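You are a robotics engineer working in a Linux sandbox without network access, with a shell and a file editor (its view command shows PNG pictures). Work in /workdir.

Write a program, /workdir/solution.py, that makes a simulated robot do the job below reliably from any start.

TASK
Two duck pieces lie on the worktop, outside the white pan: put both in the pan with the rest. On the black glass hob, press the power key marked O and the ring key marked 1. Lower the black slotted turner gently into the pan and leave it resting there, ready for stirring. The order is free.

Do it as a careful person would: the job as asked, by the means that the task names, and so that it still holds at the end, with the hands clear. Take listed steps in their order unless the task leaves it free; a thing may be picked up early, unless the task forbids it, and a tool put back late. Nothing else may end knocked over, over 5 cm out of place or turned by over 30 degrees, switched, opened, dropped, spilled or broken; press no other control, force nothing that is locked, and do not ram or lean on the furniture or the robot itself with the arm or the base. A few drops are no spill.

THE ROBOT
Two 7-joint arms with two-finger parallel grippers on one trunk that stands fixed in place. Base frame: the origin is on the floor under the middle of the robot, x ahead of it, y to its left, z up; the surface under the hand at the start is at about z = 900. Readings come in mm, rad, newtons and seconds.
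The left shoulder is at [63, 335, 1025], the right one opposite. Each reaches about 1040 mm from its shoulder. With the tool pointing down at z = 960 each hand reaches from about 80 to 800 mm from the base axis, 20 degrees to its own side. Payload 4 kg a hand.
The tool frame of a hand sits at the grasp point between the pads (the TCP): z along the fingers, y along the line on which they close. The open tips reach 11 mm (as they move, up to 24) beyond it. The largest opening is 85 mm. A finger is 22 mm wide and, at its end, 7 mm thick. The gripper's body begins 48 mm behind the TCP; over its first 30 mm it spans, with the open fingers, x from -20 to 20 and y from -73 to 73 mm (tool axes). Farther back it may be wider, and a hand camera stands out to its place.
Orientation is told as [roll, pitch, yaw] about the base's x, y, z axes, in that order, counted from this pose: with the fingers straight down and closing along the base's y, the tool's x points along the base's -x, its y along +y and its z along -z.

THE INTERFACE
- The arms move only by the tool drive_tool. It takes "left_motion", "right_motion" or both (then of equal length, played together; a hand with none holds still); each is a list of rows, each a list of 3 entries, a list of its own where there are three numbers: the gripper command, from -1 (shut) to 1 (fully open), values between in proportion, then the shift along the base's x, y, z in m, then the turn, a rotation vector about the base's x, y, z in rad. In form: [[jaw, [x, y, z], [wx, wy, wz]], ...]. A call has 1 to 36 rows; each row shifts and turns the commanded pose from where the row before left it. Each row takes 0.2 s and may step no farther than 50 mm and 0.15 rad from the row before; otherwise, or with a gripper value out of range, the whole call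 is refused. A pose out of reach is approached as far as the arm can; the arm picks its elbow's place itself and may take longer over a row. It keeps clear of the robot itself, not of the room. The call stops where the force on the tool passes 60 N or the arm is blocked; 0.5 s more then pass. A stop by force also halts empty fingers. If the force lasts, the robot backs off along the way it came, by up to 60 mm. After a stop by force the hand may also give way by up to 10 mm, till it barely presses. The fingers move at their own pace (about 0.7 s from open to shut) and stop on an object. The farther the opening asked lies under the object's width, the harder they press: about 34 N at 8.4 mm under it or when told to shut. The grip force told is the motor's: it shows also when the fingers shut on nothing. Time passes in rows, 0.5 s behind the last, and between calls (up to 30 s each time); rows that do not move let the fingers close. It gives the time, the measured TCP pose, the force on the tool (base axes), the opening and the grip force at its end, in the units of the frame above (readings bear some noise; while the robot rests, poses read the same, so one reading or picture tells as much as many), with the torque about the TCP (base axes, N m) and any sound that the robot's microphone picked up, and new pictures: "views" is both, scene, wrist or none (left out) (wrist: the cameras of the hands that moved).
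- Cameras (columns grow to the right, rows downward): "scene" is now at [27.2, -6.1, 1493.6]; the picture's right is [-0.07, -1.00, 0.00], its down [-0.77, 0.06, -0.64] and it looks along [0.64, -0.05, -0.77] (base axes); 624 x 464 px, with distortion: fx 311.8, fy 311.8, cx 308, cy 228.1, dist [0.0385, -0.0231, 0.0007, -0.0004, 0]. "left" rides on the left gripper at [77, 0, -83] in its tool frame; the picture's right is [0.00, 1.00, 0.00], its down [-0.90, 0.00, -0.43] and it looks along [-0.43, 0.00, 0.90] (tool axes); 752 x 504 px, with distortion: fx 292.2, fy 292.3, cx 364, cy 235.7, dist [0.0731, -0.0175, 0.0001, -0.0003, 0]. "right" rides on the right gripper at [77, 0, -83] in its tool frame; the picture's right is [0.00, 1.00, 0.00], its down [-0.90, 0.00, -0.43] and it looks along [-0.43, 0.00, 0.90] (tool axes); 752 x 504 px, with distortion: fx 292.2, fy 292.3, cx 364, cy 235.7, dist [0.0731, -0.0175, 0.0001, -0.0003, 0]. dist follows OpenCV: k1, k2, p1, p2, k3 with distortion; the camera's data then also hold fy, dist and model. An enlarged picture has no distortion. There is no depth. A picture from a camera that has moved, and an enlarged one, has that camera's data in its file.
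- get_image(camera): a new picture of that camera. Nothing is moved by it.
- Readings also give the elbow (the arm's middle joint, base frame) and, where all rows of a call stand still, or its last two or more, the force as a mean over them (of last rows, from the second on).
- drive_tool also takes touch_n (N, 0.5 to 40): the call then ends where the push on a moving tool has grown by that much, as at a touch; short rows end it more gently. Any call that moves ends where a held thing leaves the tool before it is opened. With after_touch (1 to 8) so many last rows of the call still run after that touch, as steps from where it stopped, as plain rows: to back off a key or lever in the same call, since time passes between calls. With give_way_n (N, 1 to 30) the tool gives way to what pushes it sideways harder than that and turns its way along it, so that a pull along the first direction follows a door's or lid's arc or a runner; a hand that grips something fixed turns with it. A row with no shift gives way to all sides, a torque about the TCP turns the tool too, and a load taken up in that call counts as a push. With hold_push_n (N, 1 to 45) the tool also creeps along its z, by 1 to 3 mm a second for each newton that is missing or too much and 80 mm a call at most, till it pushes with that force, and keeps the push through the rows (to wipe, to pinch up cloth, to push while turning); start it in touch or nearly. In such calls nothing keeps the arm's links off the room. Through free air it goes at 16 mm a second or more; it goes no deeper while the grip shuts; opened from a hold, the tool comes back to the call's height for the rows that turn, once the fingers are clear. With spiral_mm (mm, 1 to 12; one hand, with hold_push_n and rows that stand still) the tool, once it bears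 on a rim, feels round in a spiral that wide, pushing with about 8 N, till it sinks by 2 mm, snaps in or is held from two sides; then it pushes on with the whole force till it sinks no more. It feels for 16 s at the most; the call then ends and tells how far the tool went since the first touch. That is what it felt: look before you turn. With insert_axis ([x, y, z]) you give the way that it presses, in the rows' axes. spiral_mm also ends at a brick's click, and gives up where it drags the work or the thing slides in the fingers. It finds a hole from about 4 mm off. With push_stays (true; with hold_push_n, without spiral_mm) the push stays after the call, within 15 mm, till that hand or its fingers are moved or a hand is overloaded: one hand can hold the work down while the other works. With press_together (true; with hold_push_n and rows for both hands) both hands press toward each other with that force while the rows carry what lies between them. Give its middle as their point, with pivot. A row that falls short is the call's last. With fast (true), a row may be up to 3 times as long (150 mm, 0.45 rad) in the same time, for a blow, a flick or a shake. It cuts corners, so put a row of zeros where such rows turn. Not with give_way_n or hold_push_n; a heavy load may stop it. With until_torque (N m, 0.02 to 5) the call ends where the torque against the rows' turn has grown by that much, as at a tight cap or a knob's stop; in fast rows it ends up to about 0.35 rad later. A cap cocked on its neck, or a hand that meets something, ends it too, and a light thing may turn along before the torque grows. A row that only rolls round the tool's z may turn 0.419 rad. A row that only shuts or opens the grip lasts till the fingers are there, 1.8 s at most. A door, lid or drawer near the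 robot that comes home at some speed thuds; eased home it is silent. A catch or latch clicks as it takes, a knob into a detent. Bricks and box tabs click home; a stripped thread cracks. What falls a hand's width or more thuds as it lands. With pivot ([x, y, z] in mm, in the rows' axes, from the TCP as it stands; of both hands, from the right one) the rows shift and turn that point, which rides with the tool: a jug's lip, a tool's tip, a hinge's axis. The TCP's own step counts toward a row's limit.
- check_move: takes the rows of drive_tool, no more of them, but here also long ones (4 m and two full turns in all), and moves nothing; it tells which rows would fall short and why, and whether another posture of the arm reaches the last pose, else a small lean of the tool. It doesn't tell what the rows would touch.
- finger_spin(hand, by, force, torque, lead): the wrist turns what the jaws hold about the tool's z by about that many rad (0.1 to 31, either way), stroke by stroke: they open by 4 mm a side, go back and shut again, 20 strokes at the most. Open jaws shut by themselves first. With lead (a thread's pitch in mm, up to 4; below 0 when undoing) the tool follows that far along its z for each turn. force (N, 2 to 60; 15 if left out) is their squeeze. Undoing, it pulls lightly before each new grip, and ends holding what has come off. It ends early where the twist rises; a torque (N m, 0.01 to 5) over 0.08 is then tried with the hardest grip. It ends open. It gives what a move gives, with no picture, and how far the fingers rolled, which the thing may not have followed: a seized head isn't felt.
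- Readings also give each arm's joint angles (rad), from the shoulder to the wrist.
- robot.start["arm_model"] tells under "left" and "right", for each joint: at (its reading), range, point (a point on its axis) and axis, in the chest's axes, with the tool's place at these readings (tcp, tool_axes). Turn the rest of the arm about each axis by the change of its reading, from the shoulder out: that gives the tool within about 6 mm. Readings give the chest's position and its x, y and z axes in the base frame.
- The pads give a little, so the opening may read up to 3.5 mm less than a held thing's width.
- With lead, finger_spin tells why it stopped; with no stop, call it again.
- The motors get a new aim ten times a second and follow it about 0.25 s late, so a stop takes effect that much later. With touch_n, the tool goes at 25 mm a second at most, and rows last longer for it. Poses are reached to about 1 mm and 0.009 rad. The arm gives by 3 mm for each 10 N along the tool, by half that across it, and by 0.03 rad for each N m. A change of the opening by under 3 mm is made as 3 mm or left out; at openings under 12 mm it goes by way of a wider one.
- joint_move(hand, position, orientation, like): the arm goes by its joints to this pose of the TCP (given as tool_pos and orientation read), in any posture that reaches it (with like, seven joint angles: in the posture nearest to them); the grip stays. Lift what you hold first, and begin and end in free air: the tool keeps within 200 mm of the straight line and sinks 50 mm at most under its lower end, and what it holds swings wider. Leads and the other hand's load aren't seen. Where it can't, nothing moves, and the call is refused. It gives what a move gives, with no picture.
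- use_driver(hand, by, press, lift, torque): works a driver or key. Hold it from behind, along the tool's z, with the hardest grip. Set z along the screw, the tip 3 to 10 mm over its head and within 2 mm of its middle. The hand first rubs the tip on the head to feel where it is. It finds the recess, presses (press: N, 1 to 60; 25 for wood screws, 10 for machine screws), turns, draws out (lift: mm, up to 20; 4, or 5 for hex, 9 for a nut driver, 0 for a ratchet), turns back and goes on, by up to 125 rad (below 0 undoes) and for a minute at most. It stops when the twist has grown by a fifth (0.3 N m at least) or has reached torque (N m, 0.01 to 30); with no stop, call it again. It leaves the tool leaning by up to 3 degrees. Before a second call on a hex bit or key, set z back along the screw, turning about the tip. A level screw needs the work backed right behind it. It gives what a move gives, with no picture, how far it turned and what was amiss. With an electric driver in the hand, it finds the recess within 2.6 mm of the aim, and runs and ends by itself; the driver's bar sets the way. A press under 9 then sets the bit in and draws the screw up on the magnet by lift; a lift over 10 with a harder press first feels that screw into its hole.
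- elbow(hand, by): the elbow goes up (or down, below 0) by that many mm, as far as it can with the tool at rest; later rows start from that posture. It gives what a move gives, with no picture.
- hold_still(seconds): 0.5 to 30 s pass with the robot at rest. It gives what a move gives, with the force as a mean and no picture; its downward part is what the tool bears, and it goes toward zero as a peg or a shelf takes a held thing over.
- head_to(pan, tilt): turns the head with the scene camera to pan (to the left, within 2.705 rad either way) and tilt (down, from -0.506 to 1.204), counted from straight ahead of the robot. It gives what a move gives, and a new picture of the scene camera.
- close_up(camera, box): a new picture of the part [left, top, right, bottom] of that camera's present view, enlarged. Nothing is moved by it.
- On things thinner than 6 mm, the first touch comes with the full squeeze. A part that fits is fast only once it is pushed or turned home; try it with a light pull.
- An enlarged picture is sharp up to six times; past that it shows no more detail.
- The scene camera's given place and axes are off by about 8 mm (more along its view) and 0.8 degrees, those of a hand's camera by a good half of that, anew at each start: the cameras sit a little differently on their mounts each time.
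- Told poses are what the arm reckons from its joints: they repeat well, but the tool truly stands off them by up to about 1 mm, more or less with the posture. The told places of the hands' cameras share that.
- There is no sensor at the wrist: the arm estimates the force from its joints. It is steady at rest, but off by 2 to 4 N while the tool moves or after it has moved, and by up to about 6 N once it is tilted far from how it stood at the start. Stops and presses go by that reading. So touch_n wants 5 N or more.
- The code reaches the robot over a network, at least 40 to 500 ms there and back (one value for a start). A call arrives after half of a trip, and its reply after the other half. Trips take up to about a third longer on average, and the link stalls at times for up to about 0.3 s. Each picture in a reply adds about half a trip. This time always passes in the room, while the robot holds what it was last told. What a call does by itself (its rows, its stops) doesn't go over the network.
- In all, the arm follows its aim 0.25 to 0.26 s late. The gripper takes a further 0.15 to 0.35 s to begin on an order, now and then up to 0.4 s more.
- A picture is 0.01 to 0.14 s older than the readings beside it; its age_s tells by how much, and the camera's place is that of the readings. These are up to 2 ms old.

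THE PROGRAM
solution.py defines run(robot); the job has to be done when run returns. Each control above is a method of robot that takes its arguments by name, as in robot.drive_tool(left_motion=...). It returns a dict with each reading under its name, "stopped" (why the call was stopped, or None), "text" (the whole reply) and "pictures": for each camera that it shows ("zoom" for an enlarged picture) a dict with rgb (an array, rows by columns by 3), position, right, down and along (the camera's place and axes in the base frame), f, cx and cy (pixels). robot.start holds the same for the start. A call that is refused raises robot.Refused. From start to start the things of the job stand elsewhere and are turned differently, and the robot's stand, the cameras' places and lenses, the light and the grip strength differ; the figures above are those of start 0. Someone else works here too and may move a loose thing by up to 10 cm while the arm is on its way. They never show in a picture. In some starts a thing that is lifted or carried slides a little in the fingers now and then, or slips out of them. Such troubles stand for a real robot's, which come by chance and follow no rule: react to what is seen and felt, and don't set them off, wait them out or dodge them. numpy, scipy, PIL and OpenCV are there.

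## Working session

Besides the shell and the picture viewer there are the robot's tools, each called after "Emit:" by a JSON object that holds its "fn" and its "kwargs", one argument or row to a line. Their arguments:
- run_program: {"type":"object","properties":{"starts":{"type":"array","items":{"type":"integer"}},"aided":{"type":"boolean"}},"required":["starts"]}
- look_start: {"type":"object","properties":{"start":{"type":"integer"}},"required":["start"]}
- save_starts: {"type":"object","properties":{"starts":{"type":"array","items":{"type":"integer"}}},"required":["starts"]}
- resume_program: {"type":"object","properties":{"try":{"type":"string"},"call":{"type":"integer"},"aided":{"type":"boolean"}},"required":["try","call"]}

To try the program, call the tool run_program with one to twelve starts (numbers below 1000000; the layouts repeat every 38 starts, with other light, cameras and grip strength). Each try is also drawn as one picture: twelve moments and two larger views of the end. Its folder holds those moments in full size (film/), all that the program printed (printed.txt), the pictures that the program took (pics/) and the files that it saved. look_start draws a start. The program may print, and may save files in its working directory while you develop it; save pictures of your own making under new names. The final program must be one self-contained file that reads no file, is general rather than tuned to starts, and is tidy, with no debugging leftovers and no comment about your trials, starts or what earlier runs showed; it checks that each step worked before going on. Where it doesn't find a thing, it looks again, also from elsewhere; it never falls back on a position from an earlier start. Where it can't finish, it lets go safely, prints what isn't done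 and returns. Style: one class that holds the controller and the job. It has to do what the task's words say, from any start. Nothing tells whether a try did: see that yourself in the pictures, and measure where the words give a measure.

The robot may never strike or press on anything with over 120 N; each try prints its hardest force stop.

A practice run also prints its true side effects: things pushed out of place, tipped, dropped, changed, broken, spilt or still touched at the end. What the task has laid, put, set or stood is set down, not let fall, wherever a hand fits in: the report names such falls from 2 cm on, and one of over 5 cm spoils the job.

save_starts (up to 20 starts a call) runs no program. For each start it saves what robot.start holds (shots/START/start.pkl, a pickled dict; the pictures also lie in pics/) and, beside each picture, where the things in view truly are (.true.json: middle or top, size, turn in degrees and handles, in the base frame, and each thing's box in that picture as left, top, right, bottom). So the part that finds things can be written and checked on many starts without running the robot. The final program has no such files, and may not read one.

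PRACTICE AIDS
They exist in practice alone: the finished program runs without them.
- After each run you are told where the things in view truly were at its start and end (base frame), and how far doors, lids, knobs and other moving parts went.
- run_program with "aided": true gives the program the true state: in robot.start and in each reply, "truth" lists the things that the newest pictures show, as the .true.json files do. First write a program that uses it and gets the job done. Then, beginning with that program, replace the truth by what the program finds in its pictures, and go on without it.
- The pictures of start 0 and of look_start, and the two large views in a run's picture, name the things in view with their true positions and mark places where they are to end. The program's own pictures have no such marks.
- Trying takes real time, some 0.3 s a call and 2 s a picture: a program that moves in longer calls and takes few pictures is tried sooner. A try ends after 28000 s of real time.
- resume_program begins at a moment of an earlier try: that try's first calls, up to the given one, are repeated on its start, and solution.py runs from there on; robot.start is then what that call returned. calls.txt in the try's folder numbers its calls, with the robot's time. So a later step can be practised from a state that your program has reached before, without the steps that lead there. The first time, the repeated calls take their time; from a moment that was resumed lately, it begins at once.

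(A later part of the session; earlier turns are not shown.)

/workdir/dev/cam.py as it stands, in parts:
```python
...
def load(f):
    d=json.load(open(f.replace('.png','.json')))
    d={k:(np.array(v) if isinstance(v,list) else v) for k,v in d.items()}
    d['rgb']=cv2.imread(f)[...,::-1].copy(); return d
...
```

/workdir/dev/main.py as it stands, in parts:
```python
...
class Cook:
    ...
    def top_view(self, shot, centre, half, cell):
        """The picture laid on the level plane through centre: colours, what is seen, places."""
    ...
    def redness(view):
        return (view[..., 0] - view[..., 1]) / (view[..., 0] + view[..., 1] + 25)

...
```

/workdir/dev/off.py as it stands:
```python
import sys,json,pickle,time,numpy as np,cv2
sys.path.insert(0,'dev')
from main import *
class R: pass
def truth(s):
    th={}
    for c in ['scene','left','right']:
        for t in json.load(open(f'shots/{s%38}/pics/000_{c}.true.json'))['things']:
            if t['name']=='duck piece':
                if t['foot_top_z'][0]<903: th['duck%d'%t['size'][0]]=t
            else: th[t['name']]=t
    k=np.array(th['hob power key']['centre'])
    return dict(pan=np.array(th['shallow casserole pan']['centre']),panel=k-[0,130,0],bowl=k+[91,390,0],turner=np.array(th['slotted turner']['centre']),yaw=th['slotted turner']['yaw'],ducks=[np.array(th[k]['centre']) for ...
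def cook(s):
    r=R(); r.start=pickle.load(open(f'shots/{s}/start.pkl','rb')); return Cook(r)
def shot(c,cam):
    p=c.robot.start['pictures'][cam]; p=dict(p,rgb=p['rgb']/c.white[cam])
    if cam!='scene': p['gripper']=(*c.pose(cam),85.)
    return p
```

```bash
cd /workdir && cut -c1-250 runs/005_start2/log.txt | grep -v "park/move\|rise/move" | sed 's/ q \[[^]]*\]//'
```

```text
      TRUE duck pi 36.0 [373.0, -64.0, 914.0] 92.0 0 [900.0, 929.0]
      TRUE duck pi 31.0 [315.0, 53.0, 912.0] 174.0 0 [900.0, 925.0]
      TRUE slotted 336.0 [576.0, 157.0, 916.0] 3.0 0 [900.0, 932.0]
   find_pan (shot0) -> (0.36 [848,-99,963] 0.00) cpu0.1
   find_panel (shot0) -> (0.65 [580,-116,906] 0.00) cpu0.4
   find_bowl (shot0) -> (0.48 [662,414,1000] 0.00) cpu0.1
   find_ducks (shot1) -> (([369,-59,914] ~) ([311,57,914] ~) ([686,-468,914] ~)) cpu0.0
8 22s r look_down/move 15 [351.4, -75.5, 1059.5] F [0.2, 0.1, 0.0] w 85.3  
   find_ducks (shot2) -> (([368,-64,914] ~) ([315,48,914] ~)) cpu0.0
   plan_duck_grip (right shot2) -> ([368,-64,932] R(57,-0,0) 50.07) cpu0.0
10 24s r pick_duck/move 5 [368.5, -64.3, 1010.5] F [0.0, 0.0, 1.3] w 50.4  
   find_ducks (shot3) -> (([369,-63,914] ~) ([316,49,914] ~)) cpu0.0
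12 26s r pick_duck/move 5 [369.2, -63.2, 965.6] F [-0.1, -0.2, 1.5] w 49.9  
13 28s r pick_duck/lower 9 [368.9, -63.0, 931.1] F [0.0, 1.3, 1.3] w 49.9  
14 30s r grasp/set_opening 1 [369.5, -63.4, 931.4] F [0.2, 0.6, 0.5] w 18.7  
      TRUE duck pi 36.0 [373.0, -65.0, 914.0] 91.0 0 [900.0, 929.0]
      TRUE duck pi 36.0 [373.0, -65.0, 994.0] 91.0 0 [979.0, 1008.0]
16 35s r look_down/move 14 [815.2, -109.7, 1087.3] F [1.0, -0.7, 1.2] w 18.7  
      TRUE duck pi 36.0 [825.0, -111.0, 1073.0] 55.0 30 [1049.0, 1097.0]
   find_pan (shot4) -> (0.50 [836,-106,963] 0.00) cpu0.1
   plan_duck_spot (right) -> ([883,-86,941] R(16,40,0)) cpu0.1
18 37s r place_duck/move 7 [882.4, -84.4, 1010.2] F [-0.3, 0.8, 0.8] w 18.7  
      TRUE duck pi 36.0 [895.0, -85.0, 998.0] 58.0 40 [972.0, 1024.0]
19 39s r place_duck/move 5 [882.0, -85.9, 975.3] F [0.6, -0.2, 1.3] w 18.7  
      TRUE duck pi 36.0 [894.0, -87.0, 963.0] 58.0 40 [937.0, 989.0]
20 41s r place_duck/lower 11 [882.3, -85.8, 955.8] F [0.5, 0.1, 2.0] w 18.7 stopped in row 9 (right hand): the force on the tool changed by as much as was asked; the commanded pose now lies on the row's line, as
      TRUE duck pi 36.0 [895.0, -87.0, 943.0] 58.0 40 [917.0, 969.0]
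21 42s r release/set_opening 1 [882.3, -85.9, 955.6] F [0.6, -0.3, 1.1] w 28.3  
      TRUE duck pi 36.0 [896.0, -82.0, 936.0] 48.0 11 [918.0, 955.0]
      TRUE duck pi 36.0 [898.0, -71.0, 929.0] 46.0 17 [909.0, 949.0]
   find_ducks (shot5) -> (([311,58,914] ~)) cpu0.0
27 55s r look_down/move 18 [297.0, 36.5, 1059.8] F [0.1, 0.2, 0.8] w 85.3  
   find_ducks (shot6) -> (([314,51,914] ~)) cpu0.0
   plan_duck_grip (right shot6) -> ([314,51,932] R(137,-0,0) 61.64) cpu0.0
29 59s r pick_duck/move 14 [314.1, 50.8, 1010.3] F [0.0, 0.3, 2.1] w 62.4  
   find_ducks (shot7) -> (([315,51,914] ~)) cpu0.0
31 61s r pick_duck/move 5 [315.1, 51.9, 966.6] F [0.6, 0.3, 1.0] w 62.4  
32 63s r pick_duck/lower 9 [314.9, 51.5, 932.0] F [-0.4, -0.1, 0.2] w 62.4  
33 65s r grasp/set_opening 1 [316.0, 51.3, 938.6] F [0.3, -2.8, 12.5] w 18.5  
      TRUE duck pi 31.0 [318.0, 55.0, 915.0] 177.0 12 [898.0, 933.0]
      TRUE duck pi 31.0 [318.0, 54.0, 912.0] 179.0 1 [900.0, 925.0]
35 67s r release/set_opening 1 [315.6, 51.6, 979.3] F [0.8, 0.4, 0.9] w 17.9  
      TRUE duck pi 31.0 [318.0, 54.0, 912.0] 179.0 0 [900.0, 925.0]
   find_ducks (shot8) -> (([313,59,914] ~)) cpu0.0
40 80s r look_down/move 18 [298.6, 38.9, 1059.7] F [-0.8, 0.9, 0.6] w 85.3  
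   find_ducks (shot9) -> (([316,52,914] ~)) cpu0.0
   plan_duck_grip (right shot9) -> ([316,52,932] R(117,-0,0) 60.92) cpu0.0
42 83s r pick_duck/move 11 [316.6, 51.5, 1009.7] F [0.5, -0.2, 1.7] w 61.1  
   find_ducks (shot10) -> (([317,53,914] ~)) cpu0.0
44 85s r pick_duck/move 5 [317.0, 53.1, 967.0] F [0.4, 0.3, 1.4] w 61.1  
45 87s r pick_duck/lower 9 [316.8, 53.6, 931.3] F [-1.1, 0.7, 0.7] w 61.1  
46 89s r grasp/set_opening 1 [313.6, 55.4, 944.0] F [-5.9, -2.9, 23.8] w 12.5  
      TRUE duck pi 31.0 [321.0, 55.0, 917.0] 158.0 16 [898.0, 935.0]
      TRUE duck pi 31.0 [312.0, 43.0, 912.0] 151.0 2 [899.0, 925.0]
48 91s r release/set_opening 1 [317.2, 53.0, 985.1] F [-0.8, 0.1, -0.2] w 17.9  
   find_ducks (shot11) -> (([307,48,914] ~)) cpu0.0
53 104s r look_down/move 18 [293.1, 29.0, 1060.0] F [0.6, 0.4, 0.9] w 84.8  
   find_ducks (shot12) -> (([310,42,914] ~)) cpu0.0
   plan_duck_grip (right shot12) -> ([310,42,932] R(22,-0,0) 61.08) cpu0.1
55 106s r pick_duck/move 8 [310.1, 40.4, 1009.9] F [-0.2, 0.9, 1.3] w 61.1  
   find_ducks (shot13) -> (([310,43,914] ~)) cpu0.0
57 108s r pick_duck/move 5 [309.8, 42.7, 965.9] F [-0.9, -0.3, 1.4] w 60.8  
58 110s r pick_duck/lower 9 [310.0, 42.9, 931.8] F [-0.3, -0.1, 0.9] w 60.8  
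59 112s r grasp/set_opening 1 [309.9, 43.3, 932.6] F [-0.6, -0.5, 1.0] w 30.7  
      TRUE duck pi 31.0 [312.0, 44.0, 912.0] 151.0 2 [899.0, 925.0]
      TRUE duck pi 31.0 [312.0, 44.0, 989.0] 151.0 2 [976.0, 1002.0]
61 118s r look_down/move 16 [802.1, -116.5, 1088.3] F [-0.7, 0.4, 0.4] w 30.4  
      TRUE duck pi 36.0 [898.0, -71.0, 929.0] 47.0 16 [909.0, 949.0]
      TRUE duck pi 31.0 [813.0, -113.0, 1071.0] 142.0 31 [1048.0, 1095.0]
   find_pan (shot14) -> (0.50 [836,-106,963] 0.00) cpu0.1
   plan_duck_spot (right) -> ([874,-114,942] R(16,35,0)) cpu0.1
63 120s r place_duck/move 7 [873.4, -113.5, 1008.3] F [-0.3, 0.4, 1.8] w 30.4  
      TRUE duck pi 31.0 [886.0, -109.0, 993.0] 140.0 36 [968.0, 1017.0]
64 121s r place_duck/move 5 [873.8, -114.2, 978.7] F [0.7, 0.1, -0.2] w 30.4  
      TRUE duck pi 31.0 [887.0, -110.0, 963.0] 140.0 36 [938.0, 988.0]
65 124s r place_duck/lower 12 [874.4, -114.0, 957.5] F [0.2, 0.4, 1.9] w 29.9 stopped in row 9 (right hand): the force on the tool changed by as much as was asked; the commanded pose now lies on the row's line,
      TRUE duck pi 31.0 [887.0, -110.0, 943.0] 141.0 31 [919.0, 966.0]
66 125s r release/set_opening 1 [874.4, -114.2, 958.0] F [0.3, 0.5, 1.8] w 39.5  
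      TRUE duck pi 31.0 [885.0, -106.0, 938.0] 141.0 30 [919.0, 956.0]
      TRUE duck pi 31.0 [875.0, -97.0, 930.0] 127.0 32 [910.0, 951.0]
   find_ducks (shot15) -> (([687,-474,914] ~)) cpu0.0
72 137s r look_down/move 9 [663.4, -469.4, 1061.2] F [0.6, 0.2, 1.2] w 85.3  
   find_ducks (shot16) -> (([741,-461,914] ~)) cpu0.0
   plan_duck_grip (right shot16) -> ([738,-463,933] R(34,10,0) 49.94) cpu0.0
74 140s r pick_duck/move 9 [737.9, -461.8, 1009.8] F [0.0, 0.6, 1.2] w 50.4  
   find_ducks (shot17) -> (([729,-470,914] ~) ([877,-428,914] ~)) cpu0.0
76 142s r pick_duck/move 5 [727.1, -471.5, 968.6] F [-0.2, 0.4, 0.4] w 50.4  
77 144s r pick_duck/lower 9 [727.7, -471.7, 957.4] F [-0.9, 1.5, 2.2] w 50.4 stopped in row 6 (right hand): the force on the tool changed by as much as was asked; the commanded pose now lies on the row's line, 
78 145s r release/set_opening 1 [726.7, -471.5, 956.2] F [-0.3, 0.4, 1.3] w 68.4  
   find_ducks (shot18) -> () cpu0.0
83 155s r read_hob/move 14 [540.0, -117.5, 1039.6] F [0.0, 0.0, 0.3] w 85.3  
   find_panel (shot19) -> (0.47 [569,-118,906] 0.00) cpu0.8
   hob [0, 0, 0] [0.0, 0.0] (False, False)
86 158s r press/move 6 [569.0, 11.8, 978.4] F [0.8, 0.4, 1.4] w 0.0  
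87 161s r press/move 5 [568.2, 12.5, 943.9] F [-0.4, 0.5, 0.3] w 0.0  
88 165s r switch_on_ring/press 18 [568.0, 12.2, 958.1] F [0.0, -0.2, 1.0] w 0.0  ['heard: click']
90 168s r read_hob/move 6 [528.8, -118.3, 1040.0] F [0.9, 0.3, 1.1] w 85.3  
   find_panel (shot21) -> (0.47 [568,-118,906] 0.00) cpu0.9
   hob [277, 282, 282] [0.97, 1.0] (True, np.False_)
93 170s r press/move 4 [568.5, -138.3, 978.6] F [0.6, 1.0, 1.1] w 0.0  
94 172s r press/move 5 [567.7, -138.1, 943.5] F [-0.2, 0.4, 0.6] w 0.0  
95 176s r switch_on_ring/press 18 [567.4, -138.3, 958.9] F [1.0, 0.4, 1.2] w 0.0  ['heard: click']
97 179s r read_hob/move 4 [527.9, -118.5, 1039.9] F [0.5, 0.7, 0.0] w 85.3  
   find_panel (shot23) -> (0.46 [569,-118,906] 0.00) cpu0.8
   hob [202, 294, 295] [0.62, 0.61] (True, np.True_)
100 182s r look_down/move 9 [802.9, -116.6, 1087.5] F [-0.3, -0.1, 0.7] w 85.3  
   find_pan (shot25) -> (0.51 [836,-106,963] 0.00) cpu0.1
   find_turner (shot26) -> (0.83 [566,168,913] 0.07) cpu0.8
   plan_turner_grip () -> (right [497,163,929] R(4,35,0) True) cpu0.1
105 194s r look_down/move 21 [566.6, 168.7, 1124.9] F [0.7, 0.8, 0.4] w 85.3  
   find_bowl (shot27) -> (0.49 [662,396,1000] 0.00) cpu0.0
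   find_turner (shot27) -> (0.75 [581,159,913] 0.07) cpu0.5
   find_turner (shot27) -> (0.77 [577,158,913] 0.03) cpu0.3
   plan_turner_grip () -> (right [508,155,929] R(2,35,0) True) cpu0.1
107 197s r pick_turner/move 9 [508.0, 154.5, 1040.8] F [0.0, -0.2, 1.1] w 40.3  
   find_turner (shot28) -> (0.71 [586,161,913] 0.07) cpu0.5
   find_turner (shot28) -> (0.68 [582,160,913] 0.05) cpu0.4
109 200s r pick_turner/move 3 [513.8, 156.2, 1025.0] F [0.3, 0.1, 1.8] w 40.3  
110 201s r pick_turner/move 7 [513.1, 155.7, 953.2] F [0.3, 0.4, 1.7] w 40.3  
111 203s r pick_turner/lower 7 [513.2, 155.8, 929.1] F [0.5, 0.9, 1.5] w 40.3  
112 205s r grasp/set_opening 1 [513.2, 155.7, 929.0] F [0.3, 0.6, 1.5] w 20.8  
      TRUE slotted 336.0 [576.0, 158.0, 916.0] 3.0 0 [900.0, 932.0]
113 207s r pick_turner/move 10 [513.2, 155.5, 1040.3] F [0.5, -0.6, -0.1] w 20.8  
      TRUE slotted 336.0 [577.0, 158.0, 1027.0] 3.0 0 [1011.0, 1043.0]
   plan_turner_rest (right) -> ([-145,-43,0] 0.29 0.16) cpu0.0
114 211s r lay_turner_in_pan/move 17 [724.3, -139.1, 1051.9] F [0.3, -0.9, -0.3] w 20.3  
      TRUE duck pi 31.0 [875.0, -97.0, 930.0] 127.0 32 [910.0, 950.0]
      TRUE slotted 336.0 [780.0, -123.0, 1024.0] 17.0 15 [964.0, 1083.0]
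   find_pan (shot29) -> (0.31 [832,-108,963] 0.00) cpu0.1
116 213s r lay_turner_in_pan/move 3 [718.7, -141.2, 1053.1] F [-0.7, -0.2, 0.5] w 20.3  
      TRUE slotted 336.0 [774.0, -125.0, 1025.0] 17.0 15 [966.0, 1084.0]
117 215s r lay_turner_in_pan/move 6 [719.9, -141.4, 1021.8] F [0.6, 0.7, 1.3] w 20.3  
      TRUE slotted 336.0 [775.0, -125.0, 994.0] 17.0 15 [934.0, 1053.0]
118 218s r lay_turner_in_pan/lower 12 [720.6, -140.9, 980.9] F [0.0, 1.7, 6.8] w 20.3  
      TRUE duck pi 36.0 [900.0, -69.0, 928.0] 45.0 19 [907.0, 949.0]
      TRUE duck pi 31.0 [873.0, -94.0, 927.0] 101.0 30 [904.0, 950.0]
      TRUE slotted 336.0 [777.0, -124.0, 956.0] 17.0 13 [904.0, 1008.0]
119 219s r release/set_opening 1 [720.5, -141.2, 980.8] F [0.2, 1.2, 0.8] w 38.7  
      TRUE slotted 336.0 [776.0, -124.0, 956.0] 17.0 12 [904.0, 1008.0]
120 221s r lay_turner_in_pan/move 7 [706.0, -145.1, 1035.5] F [-0.5, -0.5, 0.3] w 38.7  
121 222s r lay_turner_in_pan/move 3 [705.4, -145.1, 1041.1] F [-0.2, -0.3, 0.1] w 38.7  
122 224s r look_down/move 5 [773.6, -124.7, 1097.5] F [-0.5, 0.4, 0.6] w 85.3  
   find_turner (shot30) -> (0.51 [774,-124,948] 0.31) cpu0.9
   turner_rests_in_pan () -> True cpu0.9
```

View /workdir/runs/005_start2/film.png

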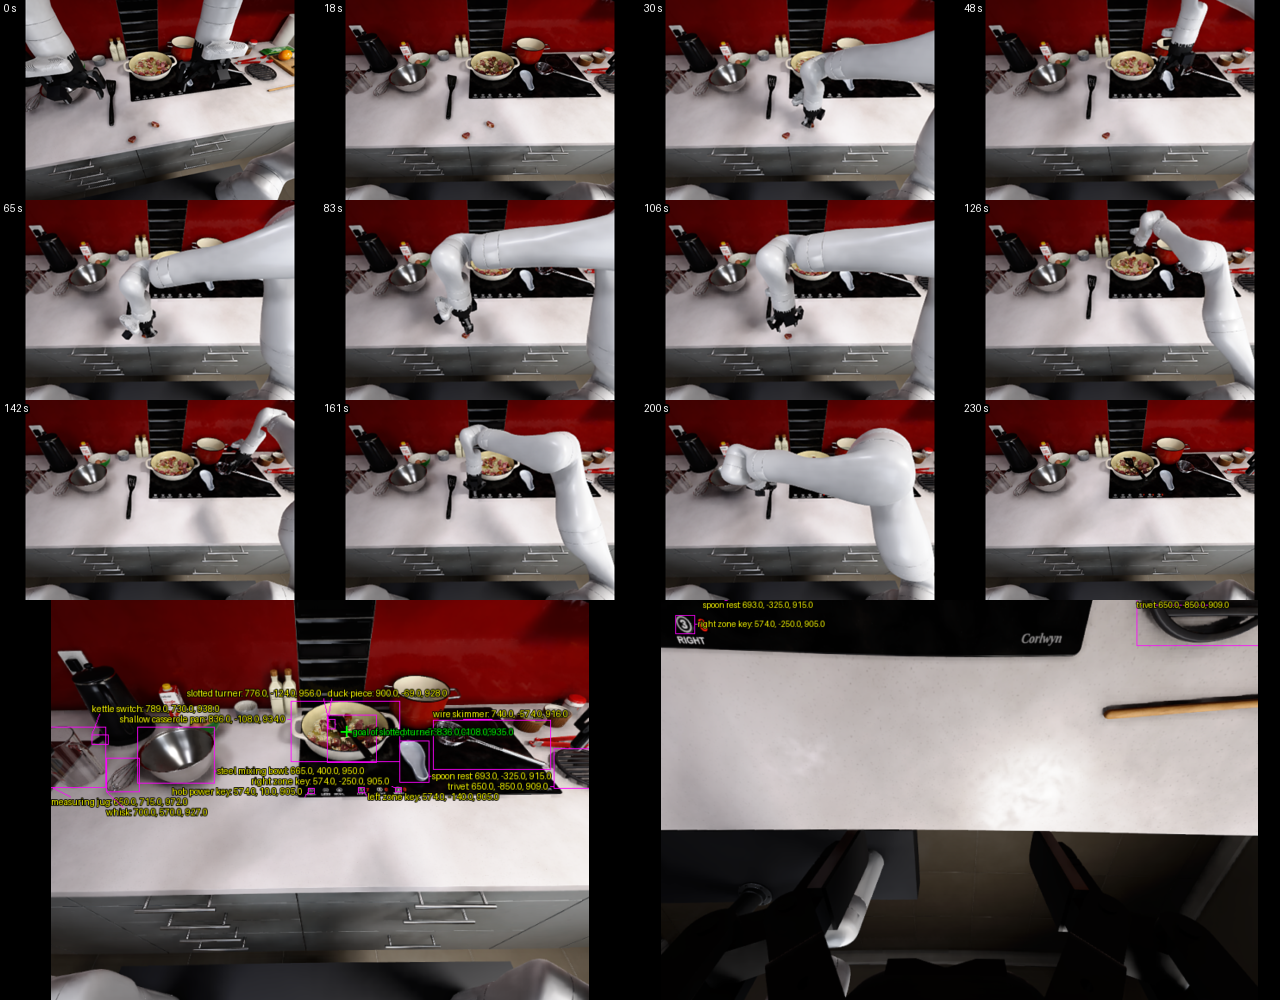

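```bash
cd /workdir && cat >> dev/off.py <<'E'
import glob,re
def runshots(d):
    S=pickle.load(open(d+'/shots.pkl','rb'))
    for s in S: s['raw']=cv2.imdecode(s['rgb'],1); s['rgb']=s['raw']/s['white']
    return S
_c=None
def bare(s=None):
    global _c
    _c=_c or cook(0)
    if s is not None: _c.pan,_c.bowl,_c.panel=s['pan'],s['bowl'],s['panel']
    return _c
def up(v):  # top view -> upright image
    return np.clip(v[::-1,::-1],0,255).astype(np.uint8).copy()
def sheet(ims,cols,name='dev/v.png'):
    h=max(i.shape[0] for i in ims); w=max(i.shape[1] for i in ims)
    ims=[np.pad(i if i.ndim==3 else np.dstack([i]*3),((0,h-i.shape[0]+2),(0,w-i.shape[1]+2),(0,0))) for i in ims]
    while len(ims)%cols: ims.append(ims[0]*0)
    cv2.imwrite(name,np.vstack([np.hstack(ims[k:k+cols]) for k in range(0,len(ims),cols)])[...,::-1])
E
cat > dev/t.py <<'E'
from off import *
S=runshots('runs/005_start2'); c=bare(); ims=[]
for i,p in [(2,(369,-63)),(3,(369,-63)),(6,(315,51)),(7,(315,51)),(10,(316,52)),(13,(310,43)),(16,(741,-461)),(17,(729,-470))]:
    v,seen,pl=c.top_view(S[i],np.r_[p,913.],(40,40),.25); ims.append(up(v*(.6+.4*seen[...,None])))
for i in (4,14):
    v,seen,pl=c.top_view(S[i],np.r_[836,-106,930.],(160,160),1); ims.append(up(v*(.6+.4*seen[...,None]))); ims.append(up(c.redness(v)*600+60))
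sheet(ims,4)
E
python3 dev/t.py
```

```text
(no output)
```

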